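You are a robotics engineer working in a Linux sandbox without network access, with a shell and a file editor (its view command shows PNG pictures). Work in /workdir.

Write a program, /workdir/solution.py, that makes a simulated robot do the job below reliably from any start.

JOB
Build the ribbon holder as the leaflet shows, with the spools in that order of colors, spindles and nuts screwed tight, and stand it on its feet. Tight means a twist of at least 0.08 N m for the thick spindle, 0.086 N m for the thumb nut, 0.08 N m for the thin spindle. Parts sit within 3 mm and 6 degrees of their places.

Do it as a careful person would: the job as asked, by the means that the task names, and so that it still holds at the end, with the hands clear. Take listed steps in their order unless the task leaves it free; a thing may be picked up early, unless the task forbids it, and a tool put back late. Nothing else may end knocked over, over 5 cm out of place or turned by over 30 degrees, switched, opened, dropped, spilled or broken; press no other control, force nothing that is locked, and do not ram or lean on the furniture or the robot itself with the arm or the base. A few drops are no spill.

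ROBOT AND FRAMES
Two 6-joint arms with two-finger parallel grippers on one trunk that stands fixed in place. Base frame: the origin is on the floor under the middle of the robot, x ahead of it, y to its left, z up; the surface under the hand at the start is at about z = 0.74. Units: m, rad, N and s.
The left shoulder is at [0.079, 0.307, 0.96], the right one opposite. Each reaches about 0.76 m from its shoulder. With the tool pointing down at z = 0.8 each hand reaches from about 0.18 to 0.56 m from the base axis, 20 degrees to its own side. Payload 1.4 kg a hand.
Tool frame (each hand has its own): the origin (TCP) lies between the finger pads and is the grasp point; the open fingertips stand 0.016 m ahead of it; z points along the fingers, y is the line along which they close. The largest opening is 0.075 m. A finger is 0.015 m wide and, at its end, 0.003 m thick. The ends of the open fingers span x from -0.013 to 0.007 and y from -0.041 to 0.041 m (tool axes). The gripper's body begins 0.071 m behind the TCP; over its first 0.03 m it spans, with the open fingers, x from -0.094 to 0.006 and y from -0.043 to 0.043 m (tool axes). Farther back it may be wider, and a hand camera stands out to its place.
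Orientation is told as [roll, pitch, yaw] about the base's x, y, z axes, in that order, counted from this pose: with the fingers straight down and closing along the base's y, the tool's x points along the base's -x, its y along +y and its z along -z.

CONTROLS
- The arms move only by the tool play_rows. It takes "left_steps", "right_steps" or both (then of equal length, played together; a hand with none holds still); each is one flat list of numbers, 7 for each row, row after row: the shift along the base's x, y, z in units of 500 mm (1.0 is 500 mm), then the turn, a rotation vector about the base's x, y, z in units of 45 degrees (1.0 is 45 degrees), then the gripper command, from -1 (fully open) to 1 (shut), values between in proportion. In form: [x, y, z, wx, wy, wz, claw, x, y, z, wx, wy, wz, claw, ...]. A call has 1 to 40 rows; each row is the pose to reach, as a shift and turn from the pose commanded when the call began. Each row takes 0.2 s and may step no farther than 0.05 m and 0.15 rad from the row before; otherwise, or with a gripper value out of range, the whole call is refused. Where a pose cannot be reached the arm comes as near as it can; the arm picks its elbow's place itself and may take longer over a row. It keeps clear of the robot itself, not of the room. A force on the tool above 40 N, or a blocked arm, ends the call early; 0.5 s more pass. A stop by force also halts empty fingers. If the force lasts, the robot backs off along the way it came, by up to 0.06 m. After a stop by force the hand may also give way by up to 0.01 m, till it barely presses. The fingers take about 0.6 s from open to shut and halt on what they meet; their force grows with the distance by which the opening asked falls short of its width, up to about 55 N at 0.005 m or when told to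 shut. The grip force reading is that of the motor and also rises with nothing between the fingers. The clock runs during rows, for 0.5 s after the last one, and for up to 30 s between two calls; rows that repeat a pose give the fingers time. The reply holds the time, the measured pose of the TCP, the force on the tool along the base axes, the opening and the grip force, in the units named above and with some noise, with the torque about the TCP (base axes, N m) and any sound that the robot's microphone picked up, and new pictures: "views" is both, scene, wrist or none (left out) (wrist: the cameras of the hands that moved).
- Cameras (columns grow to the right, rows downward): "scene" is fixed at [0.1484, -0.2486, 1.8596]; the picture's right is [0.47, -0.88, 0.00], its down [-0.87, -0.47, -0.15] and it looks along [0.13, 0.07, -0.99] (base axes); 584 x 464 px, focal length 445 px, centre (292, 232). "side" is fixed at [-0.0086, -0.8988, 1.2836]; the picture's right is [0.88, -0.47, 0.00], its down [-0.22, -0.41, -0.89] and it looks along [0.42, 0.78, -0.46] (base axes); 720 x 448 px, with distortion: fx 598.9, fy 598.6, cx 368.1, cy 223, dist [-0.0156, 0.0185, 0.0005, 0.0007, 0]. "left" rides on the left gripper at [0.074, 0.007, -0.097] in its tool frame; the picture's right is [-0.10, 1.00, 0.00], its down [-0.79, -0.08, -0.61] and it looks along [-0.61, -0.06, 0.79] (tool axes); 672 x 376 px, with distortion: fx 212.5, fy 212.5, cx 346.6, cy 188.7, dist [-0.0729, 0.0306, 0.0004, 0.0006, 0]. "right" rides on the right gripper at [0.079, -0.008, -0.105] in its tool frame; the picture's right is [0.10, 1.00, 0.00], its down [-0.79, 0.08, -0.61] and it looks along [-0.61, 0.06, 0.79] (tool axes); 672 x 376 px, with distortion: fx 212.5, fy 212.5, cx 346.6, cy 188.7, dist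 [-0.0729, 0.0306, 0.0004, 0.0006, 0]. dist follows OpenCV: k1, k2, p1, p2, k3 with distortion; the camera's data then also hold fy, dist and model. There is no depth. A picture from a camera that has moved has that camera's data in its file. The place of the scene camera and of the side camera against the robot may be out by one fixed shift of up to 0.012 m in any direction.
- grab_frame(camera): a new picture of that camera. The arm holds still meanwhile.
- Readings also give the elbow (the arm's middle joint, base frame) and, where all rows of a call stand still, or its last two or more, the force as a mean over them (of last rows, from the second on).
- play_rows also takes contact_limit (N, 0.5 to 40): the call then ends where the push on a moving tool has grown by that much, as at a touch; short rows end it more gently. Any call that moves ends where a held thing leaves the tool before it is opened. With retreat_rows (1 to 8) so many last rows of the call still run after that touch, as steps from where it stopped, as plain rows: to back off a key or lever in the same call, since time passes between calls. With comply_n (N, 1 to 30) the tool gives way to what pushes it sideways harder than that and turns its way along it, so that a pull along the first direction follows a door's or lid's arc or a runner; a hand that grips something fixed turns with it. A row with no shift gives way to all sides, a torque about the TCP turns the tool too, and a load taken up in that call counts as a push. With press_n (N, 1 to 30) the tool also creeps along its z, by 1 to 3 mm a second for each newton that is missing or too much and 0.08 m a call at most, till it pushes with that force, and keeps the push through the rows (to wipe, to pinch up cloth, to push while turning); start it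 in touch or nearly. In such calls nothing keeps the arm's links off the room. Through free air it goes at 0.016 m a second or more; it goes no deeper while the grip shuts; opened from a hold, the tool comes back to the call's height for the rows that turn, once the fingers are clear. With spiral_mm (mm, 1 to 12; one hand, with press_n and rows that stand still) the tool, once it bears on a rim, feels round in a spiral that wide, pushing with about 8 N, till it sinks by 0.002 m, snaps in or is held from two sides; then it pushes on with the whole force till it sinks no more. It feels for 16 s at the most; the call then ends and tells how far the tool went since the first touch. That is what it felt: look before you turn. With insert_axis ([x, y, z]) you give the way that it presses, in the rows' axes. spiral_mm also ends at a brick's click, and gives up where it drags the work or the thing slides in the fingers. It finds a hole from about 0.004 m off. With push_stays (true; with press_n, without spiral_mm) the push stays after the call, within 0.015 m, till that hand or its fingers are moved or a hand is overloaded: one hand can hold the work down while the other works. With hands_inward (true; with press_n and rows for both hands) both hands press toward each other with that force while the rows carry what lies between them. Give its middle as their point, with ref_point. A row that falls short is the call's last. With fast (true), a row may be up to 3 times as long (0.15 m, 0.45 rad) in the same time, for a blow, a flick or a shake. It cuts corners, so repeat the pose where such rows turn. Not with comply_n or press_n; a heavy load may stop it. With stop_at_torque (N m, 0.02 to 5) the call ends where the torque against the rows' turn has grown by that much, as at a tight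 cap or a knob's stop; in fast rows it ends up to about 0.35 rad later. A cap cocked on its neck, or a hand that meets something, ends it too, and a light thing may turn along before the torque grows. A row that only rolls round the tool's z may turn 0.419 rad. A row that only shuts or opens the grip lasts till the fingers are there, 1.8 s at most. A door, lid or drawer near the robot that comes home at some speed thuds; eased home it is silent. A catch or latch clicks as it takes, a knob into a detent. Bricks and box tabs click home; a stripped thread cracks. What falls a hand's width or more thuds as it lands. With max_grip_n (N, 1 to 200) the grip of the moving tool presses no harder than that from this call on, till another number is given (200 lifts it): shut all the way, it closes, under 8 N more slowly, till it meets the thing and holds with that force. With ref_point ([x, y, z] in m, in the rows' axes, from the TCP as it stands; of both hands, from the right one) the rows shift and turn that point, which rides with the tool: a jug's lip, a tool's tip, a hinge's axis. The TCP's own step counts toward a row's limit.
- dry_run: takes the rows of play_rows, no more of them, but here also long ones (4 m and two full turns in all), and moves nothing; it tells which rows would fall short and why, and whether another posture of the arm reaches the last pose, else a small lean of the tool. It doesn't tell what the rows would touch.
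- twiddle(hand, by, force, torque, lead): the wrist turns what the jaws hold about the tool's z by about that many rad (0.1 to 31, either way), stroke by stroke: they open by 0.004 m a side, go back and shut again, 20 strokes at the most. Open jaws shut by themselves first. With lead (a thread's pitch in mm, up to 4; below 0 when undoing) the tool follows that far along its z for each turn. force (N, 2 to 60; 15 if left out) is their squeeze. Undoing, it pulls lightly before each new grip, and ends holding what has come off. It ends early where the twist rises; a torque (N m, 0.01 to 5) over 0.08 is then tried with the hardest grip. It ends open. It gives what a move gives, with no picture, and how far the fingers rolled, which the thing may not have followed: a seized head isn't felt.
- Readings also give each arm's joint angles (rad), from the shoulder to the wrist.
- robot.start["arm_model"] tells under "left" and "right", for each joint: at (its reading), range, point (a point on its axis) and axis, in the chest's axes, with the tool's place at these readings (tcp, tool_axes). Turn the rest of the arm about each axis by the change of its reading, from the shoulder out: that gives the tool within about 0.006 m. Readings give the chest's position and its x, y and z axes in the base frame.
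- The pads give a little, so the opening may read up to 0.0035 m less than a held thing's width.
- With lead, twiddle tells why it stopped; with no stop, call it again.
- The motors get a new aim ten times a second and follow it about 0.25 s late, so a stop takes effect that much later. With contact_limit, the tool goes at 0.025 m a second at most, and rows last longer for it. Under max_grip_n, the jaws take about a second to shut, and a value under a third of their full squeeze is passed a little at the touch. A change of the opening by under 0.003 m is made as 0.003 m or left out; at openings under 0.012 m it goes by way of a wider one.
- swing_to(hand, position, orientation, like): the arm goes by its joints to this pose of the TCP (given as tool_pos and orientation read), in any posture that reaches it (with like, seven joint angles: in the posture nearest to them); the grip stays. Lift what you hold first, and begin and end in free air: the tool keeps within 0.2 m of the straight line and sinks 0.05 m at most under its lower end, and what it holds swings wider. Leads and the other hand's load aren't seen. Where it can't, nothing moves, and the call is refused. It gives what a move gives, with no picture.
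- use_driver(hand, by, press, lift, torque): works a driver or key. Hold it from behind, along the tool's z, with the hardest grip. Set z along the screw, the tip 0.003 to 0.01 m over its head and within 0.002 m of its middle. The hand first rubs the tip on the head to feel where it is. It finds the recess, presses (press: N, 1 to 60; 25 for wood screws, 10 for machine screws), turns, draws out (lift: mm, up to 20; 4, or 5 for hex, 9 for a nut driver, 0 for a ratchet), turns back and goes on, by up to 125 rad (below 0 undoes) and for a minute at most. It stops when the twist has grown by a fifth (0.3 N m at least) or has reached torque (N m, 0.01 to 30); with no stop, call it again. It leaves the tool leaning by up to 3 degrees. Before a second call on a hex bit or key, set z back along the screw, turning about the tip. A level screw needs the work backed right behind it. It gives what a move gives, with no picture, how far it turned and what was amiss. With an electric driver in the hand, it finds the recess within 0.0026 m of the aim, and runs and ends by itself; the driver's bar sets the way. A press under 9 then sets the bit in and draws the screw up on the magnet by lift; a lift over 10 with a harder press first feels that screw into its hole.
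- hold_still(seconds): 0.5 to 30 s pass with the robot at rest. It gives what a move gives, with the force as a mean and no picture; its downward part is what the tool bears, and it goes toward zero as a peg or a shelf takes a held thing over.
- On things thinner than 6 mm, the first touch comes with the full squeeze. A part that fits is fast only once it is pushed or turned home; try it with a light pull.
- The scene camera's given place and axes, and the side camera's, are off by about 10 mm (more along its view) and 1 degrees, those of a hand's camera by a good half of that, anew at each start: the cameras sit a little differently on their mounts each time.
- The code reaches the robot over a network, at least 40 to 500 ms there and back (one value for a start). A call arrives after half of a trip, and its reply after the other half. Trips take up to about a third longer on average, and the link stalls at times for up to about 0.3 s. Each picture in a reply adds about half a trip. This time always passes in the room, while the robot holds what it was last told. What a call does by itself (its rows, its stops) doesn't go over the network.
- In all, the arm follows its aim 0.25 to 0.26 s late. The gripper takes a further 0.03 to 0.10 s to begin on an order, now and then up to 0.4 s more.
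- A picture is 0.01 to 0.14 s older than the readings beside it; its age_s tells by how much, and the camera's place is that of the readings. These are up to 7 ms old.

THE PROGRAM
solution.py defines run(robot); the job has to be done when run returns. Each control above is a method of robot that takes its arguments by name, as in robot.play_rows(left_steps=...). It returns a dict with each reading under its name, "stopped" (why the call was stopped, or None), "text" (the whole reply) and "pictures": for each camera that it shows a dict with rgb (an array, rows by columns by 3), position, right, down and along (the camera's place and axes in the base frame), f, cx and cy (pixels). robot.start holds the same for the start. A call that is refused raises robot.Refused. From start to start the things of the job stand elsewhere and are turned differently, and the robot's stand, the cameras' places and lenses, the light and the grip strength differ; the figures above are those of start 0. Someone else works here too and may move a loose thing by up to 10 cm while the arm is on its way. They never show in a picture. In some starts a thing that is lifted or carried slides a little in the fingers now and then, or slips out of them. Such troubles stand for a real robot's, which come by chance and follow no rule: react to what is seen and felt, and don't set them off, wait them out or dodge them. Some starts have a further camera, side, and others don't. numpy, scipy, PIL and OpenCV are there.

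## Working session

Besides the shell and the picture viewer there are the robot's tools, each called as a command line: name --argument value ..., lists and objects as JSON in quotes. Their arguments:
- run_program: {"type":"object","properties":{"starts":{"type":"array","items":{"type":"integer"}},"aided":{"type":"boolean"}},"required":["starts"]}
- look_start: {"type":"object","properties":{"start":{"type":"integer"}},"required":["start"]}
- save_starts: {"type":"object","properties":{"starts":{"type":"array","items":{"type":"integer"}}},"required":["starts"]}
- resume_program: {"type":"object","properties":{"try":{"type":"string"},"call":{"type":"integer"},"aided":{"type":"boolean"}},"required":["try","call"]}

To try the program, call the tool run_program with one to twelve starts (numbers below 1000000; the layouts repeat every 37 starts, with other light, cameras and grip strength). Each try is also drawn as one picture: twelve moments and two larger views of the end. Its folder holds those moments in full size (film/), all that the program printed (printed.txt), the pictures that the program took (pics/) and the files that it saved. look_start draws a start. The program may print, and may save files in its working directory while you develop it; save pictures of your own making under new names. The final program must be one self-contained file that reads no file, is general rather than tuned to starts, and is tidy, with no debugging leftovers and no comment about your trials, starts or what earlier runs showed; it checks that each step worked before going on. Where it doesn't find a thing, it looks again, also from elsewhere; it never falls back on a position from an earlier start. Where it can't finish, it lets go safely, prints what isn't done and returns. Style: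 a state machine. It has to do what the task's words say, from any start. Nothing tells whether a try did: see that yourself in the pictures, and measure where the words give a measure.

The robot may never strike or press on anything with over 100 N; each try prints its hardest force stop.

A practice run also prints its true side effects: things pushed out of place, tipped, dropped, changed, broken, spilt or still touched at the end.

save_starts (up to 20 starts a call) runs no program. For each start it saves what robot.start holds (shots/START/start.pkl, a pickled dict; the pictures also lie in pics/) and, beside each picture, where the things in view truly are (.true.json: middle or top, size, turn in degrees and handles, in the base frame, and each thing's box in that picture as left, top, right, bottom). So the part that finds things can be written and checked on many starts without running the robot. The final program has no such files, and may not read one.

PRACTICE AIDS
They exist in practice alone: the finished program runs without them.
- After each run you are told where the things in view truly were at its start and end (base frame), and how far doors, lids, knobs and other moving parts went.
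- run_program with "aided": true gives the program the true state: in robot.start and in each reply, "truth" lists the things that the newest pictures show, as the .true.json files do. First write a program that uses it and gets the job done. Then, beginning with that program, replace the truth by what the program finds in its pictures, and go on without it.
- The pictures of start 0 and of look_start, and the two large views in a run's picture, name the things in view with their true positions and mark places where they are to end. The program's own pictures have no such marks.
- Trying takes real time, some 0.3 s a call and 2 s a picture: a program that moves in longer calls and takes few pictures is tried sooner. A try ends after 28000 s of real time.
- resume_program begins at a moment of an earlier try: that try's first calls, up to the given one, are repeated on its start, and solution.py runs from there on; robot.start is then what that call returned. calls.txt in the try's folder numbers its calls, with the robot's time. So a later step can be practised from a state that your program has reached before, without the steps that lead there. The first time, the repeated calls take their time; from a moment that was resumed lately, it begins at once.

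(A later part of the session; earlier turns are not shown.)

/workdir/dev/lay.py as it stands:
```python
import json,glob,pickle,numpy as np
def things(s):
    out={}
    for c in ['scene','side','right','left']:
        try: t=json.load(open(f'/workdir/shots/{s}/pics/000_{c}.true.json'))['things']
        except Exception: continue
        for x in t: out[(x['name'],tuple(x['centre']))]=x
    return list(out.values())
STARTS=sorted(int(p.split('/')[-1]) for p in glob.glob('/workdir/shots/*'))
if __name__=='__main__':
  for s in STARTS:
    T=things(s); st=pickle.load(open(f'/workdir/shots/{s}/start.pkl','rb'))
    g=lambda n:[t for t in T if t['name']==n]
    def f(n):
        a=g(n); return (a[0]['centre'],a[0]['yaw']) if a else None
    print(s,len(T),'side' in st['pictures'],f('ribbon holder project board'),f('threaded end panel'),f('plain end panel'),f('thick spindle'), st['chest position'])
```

View /workdir/start0/pics/000_scene.png

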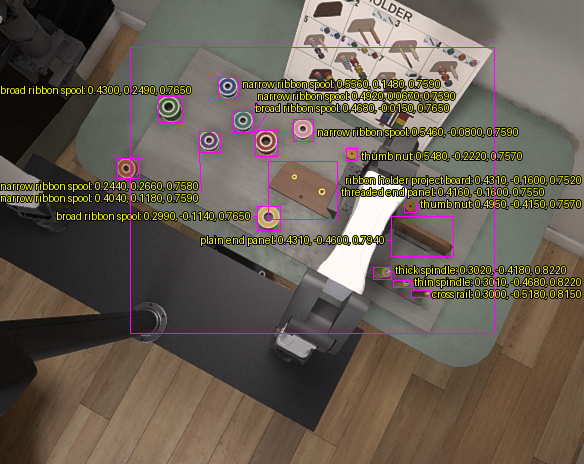

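```bash
cd /workdir && cut -c1-210 runs/029_start11/notes.txt | head -120; cat dev/dry.py dev/dry_more.py dev/dryall.sh; ls runs/029_start11
```

```text
=== call 72 time 229.7 cpu 51 NEXT place_holder ['thick']
=== call 72 time 229.7 cpu 51 NEXT take_part ['thick']
  [75] locate r thick True [ 300.  -457.7  761.1] yaw 1.4 tilt [-0.4  0.9] 0.69/645 0.49/7785 0.92/107 TRUE [ 318 -457  822] y-88.0 t0
  [77] grip r thick t 257.3 [ 298.7 -456.7  862.3] yaw 166.6 tilt [-0.1  1.1] roll -19.4 aim-p [-0.1  0.2 -0.8] open 20.4 F [ 0.5 -0.1  0.2] Mz -0.02
=== call 78 time 259.4 cpu 52 NEXT start_thread ['thick']
  [80] gauge thick [-3.1  0.7 99.6] axis [-0.0007 -0.0034 -1.    ] 0.81/78 0.77/78
  [80] locate r threaded panel True [ 401.9 -194.   760.7] yaw 2.1 tilt [0.1 0.1] 0.79/121 TRUE [ 417 -192  755] y-88.0 t0
  [81] settled [-0.8  0.4 -0.3] [0.1 0.3 0.1]
  [83] stroke False t 283.1 [ 412.5 -231.8  865.9] yaw 73.9 tilt [0.1 0.6] roll 108.0 aim-p [ -0.4   1.3 -11.6] open 20.4 F [ 1.5 -0.2  5.3] Mz 0.03
=== call 83 time 283.1 cpu 52 NEXT try_thread ['thick']
   [86] SAYS ['taken']
  [86] lift 11.2 0.96/82
  [87] locate r threaded panel True [ 399.1 -195.9  760. ] yaw 1.2 tilt [-0.   0.1] 0.96/82 TRUE [ 414 -193  755] y-88.0 t0
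=== call 87 time 290.3 cpu 53 NEXT tighten ['thick']
  [90] grip r thick t 296.3 [ 410.6 -238.6  861.4] yaw -57.1 tilt [-0.2  0.2] roll -108.5 aim-p [-1.   0.4 -1.4] open 20.4 F [ 0.9  1.  -0.3] Mz -0.1
  [92] stroke False t 307.8 [ 410.  -231.6  857.1] yaw 74.3 tilt [ 0.5 -0.3] roll 107.5 aim-p [ -1.3  -1.3 -29.3] open 20.7 F [-1.7 -1.  16.6] Mz 0.1
        threaded  [ 414 -194  756] y-89.0 t1 | thick spi [ 424 -233  828] y-51.0 t1
  [93] locate r threaded panel True [ 398.1 -196.9  760.3] yaw 0.3 tilt [-0.1  0.1] 0.95/81 TRUE [ 414 -194  756] y-89.0 t1
  [96] grip r thick t 315.7 [ 410.1 -237.9  860.8] yaw -57.1 tilt [0.1 0.6] roll -108.5 aim-p [-0.4 -0.2 -0.7] open 20.4 F [ 2.3 -0.2  0.7] Mz -0.03
  [98] stroke False t 326.7 [ 409.3 -234.6  856.7] yaw 73.9 tilt [-0.3 -0.5] roll 107.7 aim-p [ -0.8   1.8 -29. ] open 20.7 F [-0.5 -2.  14.4] Mz 0.05
        threaded  [ 415 -194  756] y-90.0 t1 | thick spi [ 424 -234  827] y78.0 t1
  [99] locate r threaded panel True [ 399.8 -196.8  760.2] yaw -0.8 tilt [-0.   0.1] 0.96/80 TRUE [ 415 -194  756] y-90.0 t1
  [102] grip r thick t 334.9 [ 411.  -238.8  861.5] yaw -57.2 tilt [-0.3  0.1] roll -108.4 aim-p [-1.4  0.6 -1.6] open 20.7 F [1.5 1.1 0.3] Mz -0.01
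  [104] stroke False t 345.6 [ 409.9 -233.1  857. ] yaw 74.3 tilt [ 0.3 -0.5] roll 107.3 aim-p [ -1.3   0.3 -29.3] open 20.7 F [-3.  -2.3 14.2] Mz 0.03
        threaded  [ 416 -194  756] y-90.0 t1 | thick spi [ 424 -234  826] y-154.0 t1
  [105] locate r threaded panel True [ 400.1 -196.8  760.4] yaw -1.2 tilt [-0.1  0.1] 0.96/80 TRUE [ 416 -194  756] y-90.0 t1
  [108] grip r thick t 353.4 [ 410.2 -238.2  860.5] yaw -57.0 tilt [-0.   0.3] roll -108.6 aim-p [-0.5 -0.  -0.5] open 20.4 F [ 2.4  0.5 -0.2] Mz -0.01
  [110] stroke False t 364.1 [ 409.6 -235.   856.3] yaw 74.3 tilt [ 0.  -0.4] roll 107.1 aim-p [ -1.1   2.3 -28.6] open 20.7 F [-3.1 -2.2 12.8] Mz 0.05
        threaded  [ 416 -194  756] y-91.0 t1 | thick spi [ 424 -234  825] y-27.0 t1
  [111] locate r threaded panel True [ 400.8 -196.3  760.4] yaw -1.8 tilt [-0.   0.1] 1.00/80 TRUE [ 416 -194  756] y-91.0 t1
  [114] grip r thick t 372.0 [ 410.  -238.6  861.1] yaw -57.1 tilt [-0.2  0.4] roll -108.5 aim-p [-0.3  0.5 -1.1] open 20.7 F [-0.2 -0.6 -1.1] Mz -0.01
  [116] stroke False t 383.9 [ 409.6 -233.6  857.1] yaw 74.4 tilt [ 0.2 -0.4] roll 107.2 aim-p [ -1.    0.8 -29.3] open 20.7 F [-3.6 -1.5 13.4] Mz 0.06
        threaded  [ 416 -195  756] y-92.0 t1 | thick spi [ 424 -235  824] y105.0 t1
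  [117] locate r threaded panel True [ 400.6 -197.8  760.9] yaw -2.7 tilt [-0.   0.1] 0.96/80 TRUE [ 416 -195  756] y-92.0 t1
  [120] grip r thick t 391.9 [ 410.4 -239.2  861.9] yaw -57.2 tilt [-0.2  0.2] roll -108.5 aim-p [-0.8  1.1 -1.9] open 20.7 F [ 1.  -0.1  0.7] Mz -0.07
  [122] stroke False t 403.7 [ 409.5 -234.7  857.6] yaw 74.2 tilt [ 0.3 -0.5] roll 107.2 aim-p [ -1.    2.  -29.9] open 20.7 F [-3.4 -2.6 14.8] Mz 0.05
        threaded  [ 418 -195  756] y-92.0 t0 | thick spi [ 425 -234  823] y-126.0 t1
  [123] locate r threaded panel True [ 402.4 -196.8  760.2] yaw -2.4 tilt [-0.   0.1] 0.97/80 TRUE [ 418 -195  756] y-92.0 t0
  [126] grip r thick t 411.6 [ 411.4 -238.2  861.2] yaw -57.1 tilt [-0.   0.1] roll -108.5 aim-p [-1.8 -0.  -1.3] open 20.7 F [ 0.3  1.6 -1. ] Mz -0.04
  [128] stroke False t 422.3 [ 410.4 -234.6  857. ] yaw 74.1 tilt [ 0.2 -0.5] roll 107.3 aim-p [ -1.9   1.8 -29.3] open 20.7 F [-3.4 -2.5 14.6] Mz 0.04
        threaded  [ 417 -194  756] y-92.0 t1 | thick spi [ 424 -234  822] y0.0 t1
  [129] locate r threaded panel True [ 401.4 -196.3  760.4] yaw -3.1 tilt [-0.1  0.1] 0.99/80 TRUE [ 417 -194  756] y-92.0 t1
  [132] grip r thick t 430.1 [ 410.9 -238.5  861.8] yaw -57.1 tilt [-0.2  0.2] roll -108.5 aim-p [-1.3  0.3 -1.8] open 20.4 F [1.2 0.6 0.9] Mz -0.07
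  [134] stroke False t 442.4 [ 410.1 -233.4  857.3] yaw 74.3 tilt [ 0.2 -0.5] roll 107.3 aim-p [ -1.5   0.6 -29.6] open 20.7 F [-3.8 -1.7 13.6] Mz 0.08
        threaded  [ 418 -194  756] y-93.0 t1 | thick spi [ 424 -234  821] y129.0 t1
  [135] locate r threaded panel True [ 402.  -196.7  759.7] yaw -3.8 tilt [-0.1  0.1] 1.00/81 TRUE [ 418 -194  756] y-93.0 t1
  [138] grip r thick t 450.2 [ 410.3 -237.9  861.2] yaw -57.2 tilt [-0.   0.3] roll -108.4 aim-p [-0.6 -0.3 -1.2] open 20.4 F [2.5 1.2 0.6] Mz -0.03
   [140] SAYS ['stopped in row 12 (right hand): the torque grew by the amount asked; the commanded pose is now the measured one']
  [140] stroke True t 455.6 [ 407.8 -239.   860.2] yaw -135.1 tilt [-1.2 -0.6] roll -33.1 aim-p [0. 0. 0.] open 20.7 F [1.1 1.5 1.9] Mz -0.15
        threaded  [ 418 -195  755] y-93.0 t0 | thick spi [ 423 -235  820] y52.0 t1
  [141] locate r threaded panel True [ 403.3 -196.9  760.1] yaw -4.1 tilt [-0.  0.] 0.76/105 TRUE [ 418 -195  755] y-93.0 t0
  [144] grip r thick t 461.4 [ 409.3 -240.2  855.7] yaw -55.3 tilt [-0.5  0.3] roll -110.4 aim-p [0.4 2.1 4.3] open 20.4 F [ 0.6 -0.4 -0.3] Mz -0.05
   [146] SAYS ['stopped in row 3 (right hand): the torque grew by the amount asked; the commanded pose is now the measured one']
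  [146] stroke True t 463.6 [ 410.9 -241.4  855.2] yaw -65.3 tilt [-2.  -0.4] roll -99.7 aim-p [0. 0. 0.] open 20.4 F [2.2 1.4 0.2] Mz -0.08
        threaded  [ 418 -196  756] y-95.0 t1 | thick spi [ 423 -238  820] y43.0 t1
  [147] locate r threaded panel True [ 403.  -197.5  761.1] yaw -5.8 tilt [ 0.2 -0. ] 0.80/111 TRUE [ 418 -196  756] y-95.0 t1
=== call 149 time 468.4 cpu 55 NEXT check_part ['thick']
  [152] locate r threaded panel True [ 403.1 -199.1  760.5] yaw -6.5 tilt [-0.  -0.4] 0.87/130 TRUE [ 418 -196  755] y-95.0 t0
  [152] height thick 0.4 0.68/94
GAP thick 0.00044524538398875473
=== call 152 time 474.2 cpu 55 NEXT place_holder ['thin']
=== call 152 time 474.2 cpu 55 NEXT take_part ['thin']
  [155] locate r thin True [ 300.  -505.2  761.2] yaw 1.4 tilt [-0.2  0.8] 0.93/98 TRUE [ 320 -507  822] y-88.0 t0
  [157] grip r thin t 489.0 [ 299.5 -506.7  861.3] yaw -118.5 tilt [-0.3  0.9] roll -96.3 aim-p [ 0.1 -0.5 -0.1] open 12.6 F [ 0.7  0.6 -0.7] Mz 0.0
=== call 158 time 491.0 cpu 56 NEXT start_thread ['thin']
  [160] gauge thin [ -1.2  -0.2 100.1] axis [-0.0031  0.0033 -1.    ] 0.71/68 0.78/64
  [160] locate r threaded panel True [ 402.8 -198.8  759.4] yaw -6.2 tilt [-0.   0.7] 0.88/218 TRUE [ 418 -196  755] y-95.0 t0
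  [162] settled [-1.3 -0.4 -0.1] [-0.1  0.2  0.1]
  [164] stroke False t 519.9 [ 417.2 -157.4  861.7] yaw 85.2 tilt [0.1 1. ] roll 107.8 aim-p [-0.9 -0.9 -8.3] open 12.6 F [1.4 0.4 5.2] Mz 0.04
=== call 164 time 519.9 cpu 58 NEXT try_thread ['thin']
   [167] SAYS ['taken']
  [167] lift 10.2 0.83/102
  [168] locate r threaded panel True [ 399.8 -198.7  760.5] yaw -5.3 tilt [-0.2  0.9] 0.86/109 TRUE [ 415 -196  756] y-95.0 t1
=== call 168 time 526.9 cpu 59 NEXT tighten ['thin']
  [171] grip r thin t 532.9 [ 414.6 -161.2  860. ] yaw -46.5 tilt [-0.   1.2] roll -108.3 aim-p [ 0.5 -0.3  0.3] open 12.6 F [ 1.4  0.6 -0.8] Mz -0.05
  [173] stroke False t 540.8 [ 413.  -157.2  856.7] yaw 85.8 tilt [0.1 0.6] roll 107.5 aim-p [ -0.4   0.8 -28.6] open 12.6 F [-1.5 -2.7 11.8] Mz 0.06
        threaded  [ 414 -197  756] y-95.0 t1 | thin spin [ 426 -157  825] y-111.0 t1
  [174] locate r threaded panel True [ 399.1 -198.5  761. ] yaw -5.3 tilt [-0.2  1. ] 0.82/112 TRUE [ 414 -197  756] y-95.0 t1
  [177] grip r thin t 548.6 [ 415.3 -162.4  859.9] yaw -46.4 tilt [-0.3  1.1] roll -108.6 aim-p [-0.2  0.9  0.3] open 12.6 F [-0.4  0.5 -0.4] Mz -0.07
  [179] stroke False t 559.4 [ 412.9 -156.3  857. ] yaw 85.9 tilt [0.4 0.5] roll 107.3 aim-p [ -0.2  -0.1 -28.9] open 12.6 F [-1.6 -1.8 13.3] Mz 0.06
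        threaded  [ 414 -197  756] y-95.0 t1 | thin spin [ 426 -157  825] y20.0 t1
  [180] locate r threaded panel True [ 399.5 -199.   760.9] yaw -5.1 tilt [-0.2  0.9] 0.78/110 TRUE [ 414 -197  756] y-95.0 t1
  [183] grip r thin t 567.3 [ 415.3 -161.1  859.3] yaw -46.7 tilt [-0.2  1.1] roll -108.2 aim-p [-0.2 -0.4  0.9] open 12.6 F [0.8 0.3 0.6] Mz -0.01
  [185] stroke False t 575.1 [ 413.1 -156.1  856.2] yaw 85.9 tilt [0.4 0.6] roll 107.4 aim-p [ -0.4  -0.3 -28.1] open 12.6 F [-1.7 -1.8 12.3] Mz 0.06
        threaded  [ 413 -196  756] y-95.0 t1 | thin spin [ 426 -156  824] y150.0 t1
  [186] locate r threaded panel True [ 398.7 -198.8  761. ] yaw -5.5 tilt [-0.2  1.1] 0.81/113 TRUE [ 413 -196  756] y-95.0 t1
  [189] grip r thin t 583.0 [ 415.  -161.3  859.8] yaw -46.7 tilt [-0.3  1.2] roll -108.2 aim-p [ 0.1 -0.2  0.5] open 12.6 F [-0.1 -0.2 -0.2] Mz 0.0
  [191] stroke False t 590.8 [ 412.5 -155.5  856.5] yaw 86.0 tilt [0.5 0.7] roll 107.3 aim-p [  0.2  -0.9 -28.4] open 12.6 F [-2.9 -1.4 12.1] Mz 0.04
        threaded  [ 413 -196  756] y-95.0 t1 | thin spin [ 426 -156  824] y-81.0 t1
  [192] locate r threaded panel True [ 398.6 -199.2  761.4] yaw -5.8 tilt [-0.2  0. ] 0.80/112 TRUE [ 413 -196  756] y-95.0 t1
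  [195] grip r thin t 598.8 [ 415.1 -161.2  859.9] yaw -46.6 tilt [-0.2  1. ] roll -108.2 aim-p [ 0.  -0.3  0.3] open 12.6 F [ 1.7  0.6 -0.1] Mz -0.05
  [197] stroke False t 606.7 [ 412.7 -155.7  856.5] yaw 86.1 tilt [0.5 0.6] roll 107.2 aim-p [ -0.   -0.7 -28.4] open 12.6 F [-2.1 -1.6 12.1] Mz 0.05
        threaded  [ 413 -196  757] y-95.0 t1 | thin spin [ 426 -156  823] y51.0 t1
  [198] locate r threaded panel True [ 398.5 -199.3  761.4] yaw -6.1 tilt [-0.2 -0.1] 0.76/112 TRUE [ 413 -196  757] y-95.0 t1
  [201] grip r thin t 614.5 [ 414.8 -161.1  858.9] yaw -46.4 tilt [-0.2  1.2] roll -108.4 aim-p [ 0.3 -0.4  1.4] open 12.6 F [2.8 1.3 0. ] Mz 0.0
  [203] stroke False t 622.4 [ 412.5 -155.1  855.5] yaw 85.9 tilt [0.4 0.7] roll 107.5 aim-p [  0.2  -1.3 -27.4] open 12.6 F [-1.2 -1.9 14. ] Mz 0.05
        threaded  [ 412 -196  756] y-95.0 t1 | thin spin [ 425 -157  822] y-176.0 t1
  [204] locate r threaded panel True [ 397.1 -199.4  760.9] yaw -6.1 tilt [-0.2 -0.2] 0.68/113 TRUE [ 412 -196  756] y-95.0 t1
  [207] grip r thin t 630.2 [ 413.9 -161.5  859.9] yaw -46.7 tilt [-0.2  1.1] roll -108.2 aim-p [1.2 0.  0.4] open 12.6 F [-0.3 -0.1  0.1] Mz -0.01
  [209] stroke False t 638.1 [ 412.  -156.4  856.6] yaw 86.1 tilt [0.4 0.7] roll 107.1 aim-p [  0.7   0.1 -28.5] open 12.6 F [-2.3 -1.5 13.2] Mz 0.05
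        threaded  [ 413 -196  756] y-95.0 t1 | thin spin [ 426 -156  822] y-44.0 t1
  [210] locate r threaded panel True [ 398.3 -198.   761. ] yaw -5.6 tilt [-0.2  1.3] 0.84/115 TRUE [ 413 -196  756] y-95.0 t1
  [213] grip r thin t 646.0 [ 414.7 -161.1  859.6] yaw -46.4 tilt [-0.2  1.1] roll -108.4 aim-p [ 0.4 -0.4  0.6] open 12.6 F [0.5 1.  1. ] Mz -0.05
  [215] stroke False t 653.8 [ 412.3 -155.7  856.5] yaw 86.1 tilt [0.4 0.6] roll 107.2 aim-p [  0.4  -0.7 -28.4] open 12.6 F [-2.4 -2.4 13.4] Mz 0.02
        threaded  [ 413 -196  756] y-95.0 t1 | thin spin [ 426 -156  821] y88.0 t1
  [216] locate r threaded panel True [ 398.6 -197.8  761. ] yaw -5.7 tilt [-0.2  1.3] 0.84/115 TRUE [ 413 -196  756] y-95.0 t1
  [219] grip r thin t 661.7 [ 414.9 -160.5  860. ] yaw -46.5 tilt [-0.2  1.3] roll -108.3 aim-p [ 0.2 -1.   0.3] open 12.6 F [1.1 0.8 0.2] Mz -0.02
   [221] SAYS ['stopped in row 15 (right hand): the torque grew by the amount asked; the commanded pose is now the measured one']
  [221] stroke True t 666.5 [ 410.1 -160.5  858.6] yaw -151.3 tilt [-0.3  0.3] roll -8.7 aim-p [0. 0. 0.] open 12.6 F [0.8 1.5 1.7] Mz -0.15
        threaded  [ 412 -196  755] y-97.0 t0 | thin spin [ 425 -157  820] y-16.0 t0
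  [222] locate r threaded panel True [ 398.4 -197.5  759.7] yaw -7.7 tilt [-0.4  1.2] 0.86/207 TRUE [ 412 -196  755] y-97.0 t0
  [225] grip r thin t 672.6 [ 415.9 -163.   856.4] yaw -44.9 tilt [-0.5  1.1] roll -110.2 aim-p [-0.8  1.5  3.8] open 12.6 F [1.8 0.6 0.4] Mz -0.02
   [227] SAYS ['stopped in row 3 (right hand): the torque grew by the amount asked; the commanded pose is now the measured one']
  [227] stroke True t 674.7 [ 417.5 -164.4  855.7] yaw -50.4 tilt [-1.4 -0.2] roll -104.1 aim-p [0. 0. 0.] open 12.6 F [2.5 1.3 4.4] Mz -0.06
        threaded  [ 413 -197  756] y-94.0 t1 | thin spin [ 425 -158  820] y-14.0 t1
  [228] locate r threaded panel True [ 397.6 -198.   761.3] yaw -5.5 tilt [0.8 0.4] 0.80/211 TRUE [ 413 -197  756] y-94.0 t1
=== call 230 time 679.5 cpu 61 NEXT check_part ['thin']
  [233] locate r threaded panel True [ 398.3 -199.2  760. ] yaw -5.3 tilt [0.  0.5] 0.86/210 TRUE [ 413 -197  755] y-94.0 t0
  [233] height thin 0.6 0.85/88
GAP thin 0.000586776862538212
# kinematic dry run of the whole job on the true layouts
import os,sys; os.environ['OPENBLAS_NUM_THREADS']='1'
import glob,pickle,time,traceback
for f in sorted(glob.glob('/workdir/src/p*.py')): exec(compile(open(f).read(),f,'exec'))
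import lay
np.set_printoptions(suppress=True, linewidth=200, precision=3)
class Fake:
    class Refused(Exception): pass
    def __init__(s):
        s.cmd={h:forward(h,RESTING+(0.5*np.sign(ROOT[h][1]),0,0,0,0,0)) for h in ROOT};s.w={h:0.075 for h in ROOT};s.t=0;s.n=0;s.want=0;s.pics=0;s.strokes=0;s.worst=9
        s.start=s.reply();s.start['pictures']={}
        for h in ROOT:
            a=np.array([-0.61,0,0.79]);a/=np.linalg.norm(a);r=np.array([0,1.,0]);c=s.cmd[h]@Pose((0.083,-0.005,-0.1),np.column_stack([r,np.cross(a,r),a]))
            s.start['pictures'][h]=dict(position=c.p,right=c.R[:,0],down=c.R[:,1],along=c.R[:,2])
    def reply(s,stopped=None):
        r=dict(stopped=stopped,text='',time_s=s.t)
        for h,p in s.cmd.items(): r.update({h+'_tool_pos':p.p,h+'_orientation':Rotation.from_matrix(p.R@TOOL_DOWN.T).as_euler('xyz'),h+'_gripper_width':s.w[h],h+'_wrist_force':np.zeros(3),h+'_moment':np.zeros(3)})
        return r
    def dry_run(s,**k):
        h=list(k)[0].split('_')[0];r=np.reshape(k[h+'_steps'],(-1,7))[-1];b=s.cmd[h];q=Pose(b.p+r[:3]*0.5,turn(r[3:6]*np.pi/4)@b.R);hub=q(-HUB_TO_TCP);cam=q((0.083,0,-0.1));s.n+=1
        return dict(text='last pose' if hub[0]<np.interp(hub[2],(0.97,1.0),(0.228,0.205)) or (cam[0]<0.14 and cam[2]>0.9) else '')
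    def play_rows(s,fast=False,**k):
        stopped=None
        for h in ROOT:
            if h+'_steps' in k:
                rows=np.reshape(k[h+'_steps'],(-1,7));b=p=s.cmd[h]
                if len(rows)>40: raise RuntimeError('too many rows %d'%len(rows))
                if 'stop_at_torque' in k:
                    s.strokes+=1
                    if s.strokes>2: rows=rows[:3];stopped='the twist grew'
                for r in rows:
                    q=Pose(b.p+r[:3]*0.5,turn(r[3:6]*np.pi/4)@b.R);m=3 if fast else 1
                    d=np.linalg.norm(q.p-p.p),np.linalg.norm(turn_vector(q.R@p.R.T))
                    if d[0]>0.05*m or d[1]>0.15*m: raise RuntimeError('row too long %s'%(d,))
                    s.worst=min(s.worst,joint_room(inverse(h,q)));p=q
                s.cmd[h]=p;s.w[h]=s.want if r[6]>0.99 else (1-r[6])/2*0.075;s.t+=0.2*len(rows)+0.8
        s.n+=1;s.pics+='views' in k
        return s.reply(stopped)
_g=Arm.grip
def grip(s,t,f): s.link.robot.want=t.width;_g(s,t,f)
Arm.grip=grip;Arm.look=lambda s:None
Eyes.locate=lambda s,t,v:True;Eyes.gauge=lambda *a:None;Eyes.height_over=lambda *a:0.0;Eyes.lift_of_holder=lambda *a:0.01;Eyes.watch=lambda s,a,v:a.pose@a.held;mm=lambda v:np.round(np.asarray(v)*1000);log=lambda *a:0;pstr=str
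exec(open('/workdir/dev/dry_more.py').read())
EV=[]
def note(cls,name,fn):
    old=getattr(cls,name)
    def new(s,*a,**k): o=old(s,*a,**k);EV.append(fn(s,*a));return o
    setattr(cls,name,new)
note(Hands,'put_aside',lambda s,a,*k:a.hand[0].upper())
note(Hands,'drag',lambda s,a,t,g,*k:'drag-%s(%.2f,%.2f)'%(t.name[:3],*g.p[:2]));note(Hands,'lead',lambda s,g:'lead(%.2f,%.2f,%d)'%(*g.p[:2],np.degrees(g.yaw)))
def one(st):
    T=lay.things(st);g=lambda n:[t for t in T if t['name']==n];b=(g('ribbon holder project board') or [dict(centre=np.array(g('threaded end panel')[0]['centre'])+0.015*heading(np.radians(g('threaded end panel')[0]['yaw']+90)),yaw=g('threaded end panel')[0]['yaw'])])[0];rob=Fake();job=Job(rob);rng=np.random.default_rng(st)
    for a in job.arms: a.errors=np.zeros((3,6));a.errors[0]=rng.normal(0,0.02,6)
    B=Pose((*b['centre'][:2],BOARD),about(2,np.radians(b['yaw']+90)));job.scene.board=make_board(B)
    th=[make_panel(HOLDER,B@Pose((-0.015,0,PANEL))),make_panel('plain panel',B@RACKED)]+[make_rod(n,B@Pose((RACK_X,y,0.012))) for n,y in RACK_Y.items()]
    def pose(t,h):
        c=np.array(t['centre']);loc=B.inverse()(c);k=np.argmin(BOARD_HALF-abs(loc[:2]));out=np.eye(3)[k]*np.sign(loc[k])
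        R=turn(np.cross(UP,B.R@out)*np.radians(min(t.get('tilt',0),45)));return Pose(c+R[:,2]*h/2,R)
    for kind,size in(('broad ribbon spool',BROAD),('narrow ribbon spool',NARROW)):
        names=[n for n in SPOOLS if SPOOLS[n][1] is size];rng.shuffle(names)
        th+=[make_spool(n,size,pose(t,size[4])) for n,t in zip(names,g(kind))]
    th+=[make_nut(n,pose(t,0.016)) for n,t in zip(NUTS,g('thumb nut'))]
    job.things.update({t.name:t for t in th});job.to_do=[n for n in ORDER if n in job.things];job.state='place_holder';EV.clear();t0=time.process_time();err=''
    try:
        while job.state not in('done',STOP):
            if job.state=='take_part': rob.strokes=0
            job.state=getattr(job,job.state)()
    except Exception as e:
        err='FAIL %s %s %r'%(job.state,job.to_do[:1],e)
        if V: traceback.print_exc()
    print(st,'t %d calls %d pics %d cpu %d room %.2f'%(rob.t,rob.n,rob.pics,time.process_time()-t0,rob.worst),''.join(e if len(e)==1 else ' '+e+' ' for e in EV),err,flush=True)
    return job
STOP=os.environ.get('STOP','');V=len(sys.argv)==2
if __name__=='__main__':
    for st in [int(a) for a in sys.argv[1:]] or lay.STARTS: one(st)
_route=Scene.route
def route(s,arm,goal,but=()):
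    try: return _route(s,arm,goal,but)
    except Trouble:
        st=arm.aimed_joints
        EV.append('\n   ROUTE %s %s %s c%.3f -> %s %s c%.3f load %s\n'%(arm.hand,st,forward(arm.hand,st).p,s.clearance(arm,st,but=but),goal,forward(arm.hand,goal).p,s.clearance(arm,goal,but=but),arm.load and arm.load.name));raise
Scene.route=route
#!/bin/bash
cd /workdir/dev
(python3 dry.py 0 1 2 3 4 5 6 7 8 9 10 11 12 13 14 15 16 17 > /tmp/d1.txt 2>&1 &  python3 dry.py 19 20 21 22 23 24 25 26 27 28 29 30 31 32 33 34 35 36 55 > /tmp/d2.txt 2>&1; wait); cat /tmp/d1.txt /tmp/d2.txt
calls.txt
ck
film
film.png
log.pkl
notes.txt
pics
printed.txt
solution.py
```

```bash
cd /workdir && cut -c1-230 runs/029_start11/notes.txt | tail -130 | grep -v "^===" | head -130
```

```text
  [339] felt in [ 0.1  1.4 -8.2]
  [341] let go t 948.7 [ 405.3 -161.3  842.1] yaw 161.6 tilt [0.  0.2] roll 33.9 aim-p [-1.1 -0.9 -4.1] open 62.2 F [ 1.  -0.4  0.5] Mz 0.02
  [345] locate r threaded panel True [ 394.9 -202.2  760. ] yaw -3.2 tilt [-0.1  1.1] 0.77/312 TRUE [ 410 -200  755] y-92.0 t0
  [345] height blue 1.0 0.98/56
GAP blue 0.001046136606738145
  [358] locate r purple True [264.7 -14.4 769. ] yaw 0.0 tilt [0. 0.]  TRUE [272 -14 759] y-34.0 t0
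  [362] grip r purple t 972.3 [261.  -15.2 772.8] yaw -179.9 tilt [ 0.1 -0.1] roll 46.8 aim-p [ 0.4  0.3 -1.1] open 49.0 F [-1.3 -2.4 -0.8] Mz -0.01
  [365] gauge purple [-3.   0.4  3.4] axis [-0.0074 -0.0009 -1.    ] 1.00/64 0.94/64 0.91/64
  [365] locate r threaded panel True [ 395.3 -203.   758.9] yaw -3.2 tilt [0.  1.1] 0.76/309 TRUE [ 410 -200  755] y-92.0 t0
  [367] settled [ 0.1 -0.2 -0.4] [ 0.   0.2 -0.1]
  [368] felt in [ 0.1  0.1 -9.4]
  [370] let go t 996.1 [ 405.6 -161.4  865.4] yaw 131.7 tilt [-0.3  0.7] roll 61.7 aim-p [-0.4 -0.2 -2.3] open 61.9 F [0.  0.5 0.4] Mz 0.04
  [374] locate r threaded panel True [ 394.6 -203.2  759.7] yaw -3.2 tilt [0.1 1.1] 0.78/296 TRUE [ 410 -200  755] y-92.0 t0
  [374] height purple -0.8 0.98/60
GAP purple -0.000783450253091608
  [377] locate r red True [487.3  27.2 779.4] yaw 0.0 tilt [0. 0.]  TRUE [498  33 765] y-7.0 t0
  [380] grip r red t 1021.5 [483.3  24.1 778.6] yaw -150.0 tilt [  7.3 -13. ] roll 4.8 aim-p [-0.4  0.3  0.1] open 54.6 F [-0.2 -0.2 -0.4] Mz 0.0
  [383] gauge red [-6.3  0.1  2.7] axis [-0.2879 -0.0031 -0.9577] 1.00/64 0.84/64 0.89/64
  [383] locate r threaded panel True [ 393.7 -202.9  759.9] yaw -2.8 tilt [-0.1  1.1] 0.61/139 TRUE [ 410 -200  755] y-92.0 t0
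  [384] settled [ 0.7 -0.2  0.9] [ 0.2 -0.2  0.2]
  [385] felt in [ -0.2  -0.8 -11.5]
  [387] let go t 1043.0 [ 396.2 -238.7  834. ] yaw 132.3 tilt [-12.6 -10.4] roll 55.5 aim-p [ 0.2  0.4 -1.4] open 67.5 F [-2.8  0.2 -0.7] Mz -0.01
  [391] locate r threaded panel True [ 394.2 -203.3  760. ] yaw -4.0 tilt [0.1 1. ] 0.81/295 TRUE [ 409 -200  755] y-93.0 t0
  [391] height red -0.4 1.00/48
GAP red -0.00039893241011249156
  [394] locate r yellow True [ 299.2 -153.9  782. ] yaw 0.0 tilt [0. 0.]  TRUE [ 311 -156  765] y-95.0 t0
  [396] grip r yellow t 1067.9 [ 299.4 -157.6  781.3] yaw -89.9 tilt [-0.1  0.3] roll -54.7 aim-p [-0.   0.4 -0.8] open 54.9 F [-0.4 -1.  -0.4] Mz 0.0
  [399] gauge yellow [-4.1  0.3 -1.8] axis [ 0.     -0.0018 -1.    ] 1.00/64 0.83/64 0.84/64
  [399] locate r threaded panel True [ 394.7 -203.3  759.2] yaw -4.3 tilt [-0.1  1. ] 0.61/244 TRUE [ 409 -200  755] y-93.0 t0
  [400] settled [-0.4 -0.4  0.3] [-0.1  0.2  0.2]
  [401] felt in [  0.9   0.2 -10.9]
  [403] let go t 1091.0 [ 397.2 -241.5  830.7] yaw 145.6 tilt [-0.2  1. ] roll 37.2 aim-p [ 0.1 -0.1 -1.2] open 68.0 F [0.2 0.4 0.5] Mz 0.0
  [407] locate r threaded panel True [ 393.5 -202.9  759.9] yaw -4.5 tilt [0.1 1.2] 0.76/287 TRUE [ 408 -201  755] y-94.0 t0
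  [407] height yellow 0.3 1.00/48
GAP yellow 0.0002766272361450165
  [411] locate l green True [539.3 120.  779.5] yaw 0.0 tilt [0. 0.]  TRUE [548 128 765] y19.0 t0
  [414] grip l green t 1120.6 [542.  121.8 776.9] yaw 45.0 tilt [-0.  -0.1] roll 107.7 aim-p [-0.4  0.2  0.3] open 55.2 F [-1.  -0.1  0.4] Mz 0.02
  [418] let go t 1129.3 [388.6  -3.1 790.4] yaw 30.1 tilt [-0.7 -0.7] roll 99.2 aim-p [-2.3  0.6 -9.9] open 74.2 F [ 0.1 -0.8 -0.2] Mz 0.02
  [424] locate r green True [386.   -4.6 782. ] yaw 0.0 tilt [0. 0.]  TRUE [396  -2 765] y4.0 t0
  [426] grip r green t 1154.4 [388.9  -5.6 782.1] yaw -29.8 tilt [-0.2  0.2] roll -105.2 aim-p [-0.1 -0.3 -1.2] open 55.2 F [ 1.2 -1.   0.4] Mz 0.0
  [430] gauge green [-4.4  0.3  0.7] axis [-0.0004 -0.0007 -1.    ] 0.97/64 0.77/64 0.84/64
  [430] locate r threaded panel True [ 394.2 -202.9  759.2] yaw -4.6 tilt [-0.1  1.1] 0.63/264 TRUE [ 408 -201  755] y-94.0 t0
  [431] settled [-0.6 -1.2  0.2] [-0.2  0.2 -0.1]
  [432] felt in [ -0.9   0.2 -10. ]
  [434] let go t 1179.4 [ 395.8 -243.   862.4] yaw 175.3 tilt [0.1 0.9] roll 10.2 aim-p [ 0.7 -0.3 -2.5] open 68.3 F [-1.1  0.  -0.4] Mz -0.02
  [438] locate r threaded panel True [ 393.  -202.3  759.5] yaw -4.5 tilt [-0.3  0.5] 0.74/270 TRUE [ 408 -201  755] y-94.0 t0
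  [438] height green 1.9 0.74/62
GAP green 0.0019163541657702672
  [440] locate r threaded panel True [ 393.1 -202.2  759.3] yaw -4.5 tilt [-0.2  0.4] 0.72/274 TRUE [ 408 -201  755] y-94.0 t0
  [444] grip r threaded panel t 1204.8 [ 394.5 -243.1  883.2] yaw -169.4 tilt [-0.2  0.7] roll -3.2 aim-p [ 0.9  0.4 -0.5] open 4.2 F [-1.5  0.9  1. ] Mz 0.0
  [449] let go t 1218.3 [453.2   4.8 881.6] yaw 101.0 tilt [-0.8  0.8] roll 109.8 aim-p [ 3.7  2.9 -0.1] open 30.2 F [-3.  -2.7 -1.2] Mz -0.01
  [450] led to [498.1   7.8 759.3] yaw -94.5 tilt [0. 0.] guess [490.7   2.2 759.3] yaw -94.0 tilt [0. 0.]
  [453] locate r threaded panel True [490.1  -0.2 758.4] yaw -93.9 tilt [0.7 0.4] 0.59/156 TRUE [502   6 755] y177.0 t0
  [455] locate r plain panel True [ 436.7 -492.3  791.4] yaw -3.3 tilt [  2.6 -88.9] 0.79/149 TRUE [ 450 -491  794] y-88.0 t90
  [460] grip r plain panel t 1250.1 [ 430.7 -489.2  827.1] yaw 91.7 tilt [-0.1  1.4] roll 54.1 aim-p [ 0.5 -0.3  0.4] open 11.8 F [-1.5  1.1  0.4] Mz 0.0
vantage [-0.4266  0.6907  0.8818  0.9629  0.0614  0.88  ] [ 20.9 191.2 187.7]
  [465] locate l threaded panel True [490.6  -0.2 757.8] yaw -94.1 tilt [-0.1  0.7] 0.73/276 TRUE [502   6 755] y177.0 t0
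   [467] SAYS ['taken']
  [467] watch [493.3  -3.  923.3] yaw -94.1 tilt [0.4 1.6] held [-3.2  5.  33.7] 0.91/140 threaded  [502   6 755] y177.0 t0 | plain end [502   3 921] y-3.0 t179
misses [[1.0, -3.0, 17.7], [1.0, -3.0, 19.1]]
   [469] SAYS ['taken']
  [469] watch [492.2  -0.9 902.9] yaw -93.9 tilt [-0.2  0.7] held [-3.2  4.6 32.9] 0.91/155 threaded  [502   6 755] y177.0 t0 | plain end [502   6 901] y-3.0 t180
misses [[-0.0, -0.9, -1.9], [-0.1, -1.2, -1.9]]
   [471] SAYS ['taken']
  [471] watch [491.5  -0.  902.3] yaw -93.9 tilt [-0.3  0.6] held [-3.   4.6 33.3] 0.91/156 threaded  [502   6 755] y177.0 t0 | plain end [501   6 900] y-3.0 t180
misses [[-0.8, 0.0, -2.5], [-0.8, -0.3, -2.6]]
  [472] felt in [  0.2   0.1 -10.2]
   [474] SAYS ['taken']
  [474] watch [493.6   0.7 873.8] yaw -93.7 tilt [0.7 0.7] held [-2.8  6.  33.3] 0.90/150 threaded  [502   6 755] y177.0 t0 | plain end [503   7 872] y-3.0 t179
down [493.6   0.7 873.8] yaw -93.7 tilt [0.7 0.7] [491.9   0.  873.8] yaw -94.1 tilt [-0.1  0.7]
  [476] let go t 1289.7 [487.9 -32.1 868.7] yaw 175.9 tilt [-88.9   6.5] roll 90.8 aim-p [ 0.5 -0.2 -1.4] open 21.6 F [-0.7  0.2  0. ] Mz 0.01
  [482] locate r threaded panel True [491.6   0.3 757. ] yaw -93.9 tilt [0.6 0.3] 0.57/49 TRUE [502   6 755] y177.0 t0
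  [482] height plain panel 2.1 0.70/123
GAP plain panel 0.002140058684866947
  [484] locate r threaded panel True [493.3   0.7 756.2] yaw -94.7 tilt [-0.8  0.9] 0.71/179 TRUE [502   6 755] y177.0 t0
  [488] grip r threaded panel t 1319.5 [451.8  -5.4 892.2] yaw -139.9 tilt [  8.8 -10.3] roll -5.5 aim-p [-0.1 -0.3  0.6] open 3.9 F [ 0.9  0.1 -0.2] Mz -0.03
  [494] let go t 1333.7 [297.4 -96.9 896.7] yaw -139.8 tilt [ 10.2 -11.2] roll -2.4 aim-p [ 1.9 -0.1 -7.2] open 30.0 F [-0.4 -0.3  0.6] Mz -0.01
  [495] led to [343.3 -89.3 756.2] yaw -94.7 tilt [0. 0.] guess [333.5 -94.7 756.2] yaw -94.7 tilt [0. 0.]
  [498] locate r threaded panel True [332.  -91.8 759.3] yaw -91.9 tilt [-0.9  0. ] 0.65/192 TRUE [344 -91 755] y179.0 t0
  [501] locate r nut 1 True [ 271.7 -353.8  764.9] yaw -0.0 tilt [ 0. -0.] 1.00/42 TRUE [ 286 -355  757] y-173.0 t0
  [503] grip r nut 1 t 1356.0 [ 268.8 -355.2  771.5] yaw -149.9 tilt [-0.1 -0.2] roll -40.1 aim-p [ 0.1  0.1 -0.8] open 26.6 F [-0.4  0.2 -0.2] Mz 0.0
  [506] gauge nut 1 [-4.   0.3  6.1] axis [-0.0028  0.0001 -1.    ] 0.93/30 0.93/28
  [506] locate r threaded panel True [333.5 -91.4 760.2] yaw -91.6 tilt [-0.1 -0.2] 0.75/110 TRUE [344 -91 755] y179.0 t0
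  [507] settled [-0.4 -0.5 -1.3] [-0.2  0.3  0. ]
  [509] stroke False t 1382.1 [371.2 -98.2 902.4] yaw 96.5 tilt [-0.7  0.5] roll 107.8 aim-p [ 1.   2.  -7.8] open 26.6 F [2.1 1.7 6.3] Mz 0.04
   [513] SAYS ['taken']
Traceback (most recent call last):
  File "solution.py", line 2351, in run
    try: experiment(Recorder(robot))
         ~~~~~~~~~~^^^^^^^^^^^^^^^^^
  File "solution.py", line 2355, in experiment
    drive(restore(robot))
    ~~~~~^^^^^^^^^^^^^^^^
  File "solution.py", line 2348, in drive
    else: job.state = getattr(job, job.state)()
                      ~~~~~~~~~~~~~~~~~~~~~~~^^
  File "solution.py", line 2074, in try_thread
    if self.eyes.lift_of_holder(self.holder, SEATS[self.part.name], arm.look()) < risen / 2:
       ~~~~~~~~~~~~~~~~~~~~~~~~^^^^^^^^^^^^^^^^^^^^^^^^^^^^^^^^^^^^^^^^^^^^^^^^
  File "solution.py", line 2319, in new
    out = old(s, *a, **k); fn(s, out, *a, **k); return out
  File "solution.py", line 1659, in lift_of_holder
    raise Trouble("the holder is not to be seen")
<run_path>.Trouble: the holder is not to be seen
```

View /workdir/runs/029_start11/film.png

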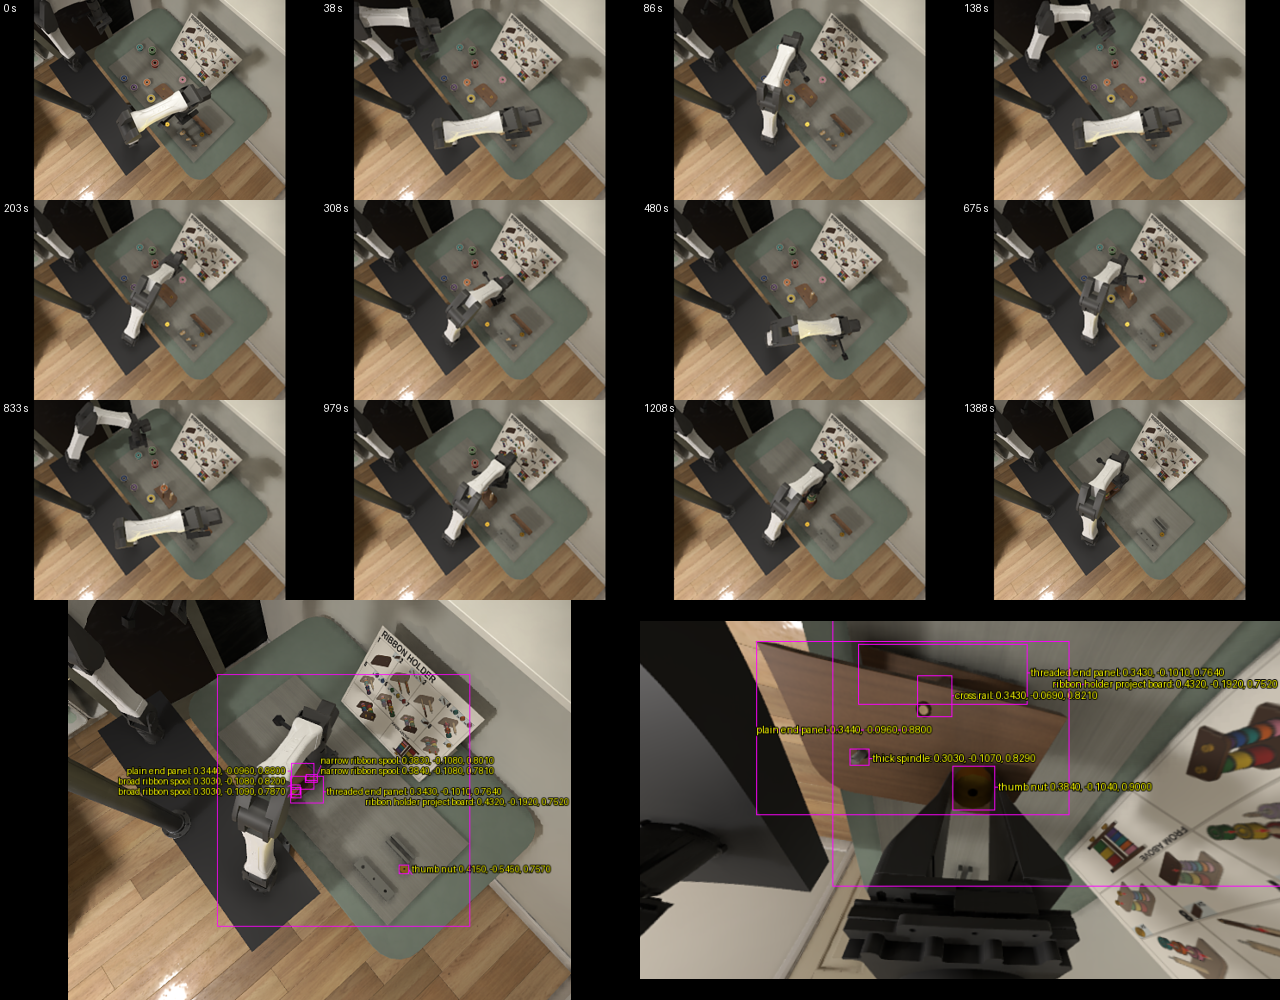

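```bash
cd /workdir && for s in 0 2 3 5 7 8 10 11 22 32; do echo -n "$s holder z: "; grep "locate r threaded panel True" runs/029_start$s/notes.txt | sed 's/.*True \[//; s/\].*//' | awk '{print $3}' | awk 'NR%4==1' | head -14 | tr '\n' ' '; echo -n " rods: "; grep -E "locate r (thick|thin|rail) True" runs/029_start$s/notes.txt | sed 's/.*True \[//; s/\].*//' | awk '{print $3}' | tr '\n' ' '; echo -n " held: "; grep -E "gauge (thick|thin|rail)" runs/029_start$s/notes.txt | sed 's/.*gauge [a-z]* \[//; s/\].*//' | tr '\n' ';'; echo; done; cd dev; python3 - <<'E'
import lay
for st in (1,8,24,55,3,4,19):
    T=lay.things(st)
    print(st,[(t['name'][:6],[round(c,3) for c in t['centre']],t['yaw'],t.get('tilt')) for t in T if 'nut' in t['name'] or 'board' in t['name']])
E
```

```text
0 holder z: 761.7 762.8 761.8 761.6  rods: 762.1 762.3  held:  -3.   -0.2 100.1;-2.3 -0.7 99.6;
2 holder z: 762.7 764.2 764.4  rods:  held: 
3 holder z: 759.1  rods:  held: 
5 holder z: 761.4 762.5  rods:  held: 
7 holder z: 761.1 760.2 761. 761.2 760.8 761.5 761.2 763.7 760.8 759.9  rods: 759.1 758.3 757.9  held: -0.5 -0.3 98.8;-0.8 -0.1 99.8; 4.4 -0.3 97.7;
8 holder z:  rods:  held: 
10 holder z: 757.3  rods:  held: 
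11 holder z: 760.7 760.4 760.4 760.5 760.9 760.9 761.3 759.2 759.4 758.9 759.2 759.3 759.3  rods: 761.1 761.2 761.1  held: -3.1  0.7 99.6; -1.2  -0.2 100.1; -1.7   0.1 101.3;
22 holder z: 759.5 759.2 759.  rods:  held: 
32 holder z: 762.5 761.1 761.2 762.1 762.1 761.3 760.2  rods: 762.2 762.3 762.  held: -3.3 -0.1 98.9; -2.   -0.2 100.3;-1.3  0.4 99.9;
1 [('thumb ', [0.464, -0.306, 0.757], 132.0, 0), ('thumb ', [0.672, -0.141, 0.757], 46.0, 0), ('ribbon', [0.546, -0.114, 0.752], -90.0, 0)]
8 [('thumb ', [0.469, -0.379, 0.752], -20.0, 43), ('thumb ', [0.336, -0.052, 0.748], 17.0, 0), ('ribbon', [0.552, 0.068, 0.752], -91.0, 0)]
24 [('thumb ', [0.197, -0.185, 0.754], 92.0, 90), ('thumb ', [0.534, 0.099, 0.757], 90.0, 0), ('ribbon', [0.399, 0.093, 0.752], -90.0, 0)]
55 [('thumb ', [0.269, 0.132, 0.757], 15.0, 0), ('thumb ', [0.531, 0.077, 0.757], -37.0, 0), ('ribbon', [0.382, 0.041, 0.752], -93.0, 0)]
3 [('thumb ', [0.422, -0.228, 0.757], -26.0, 0), ('thumb ', [0.291, -0.237, 0.751], 126.0, 42), ('ribbon', [0.495, 0.088, 0.752], -91.0, 0)]
4 [('thumb ', [0.294, 0.103, 0.757], -17.0, 0), ('thumb ', [0.235, -0.16, 0.751], 103.0, 41), ('ribbon', [0.423, 0.037, 0.752], -86.0, 0)]
19 [('thumb ', [0.406, -0.49, 0.75], 163.0, 14), ('thumb ', [0.348, 0.036, 0.757], -72.0, 0), ('ribbon', [0.534, -0.044, 0.752], -91.0, 0)]
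```

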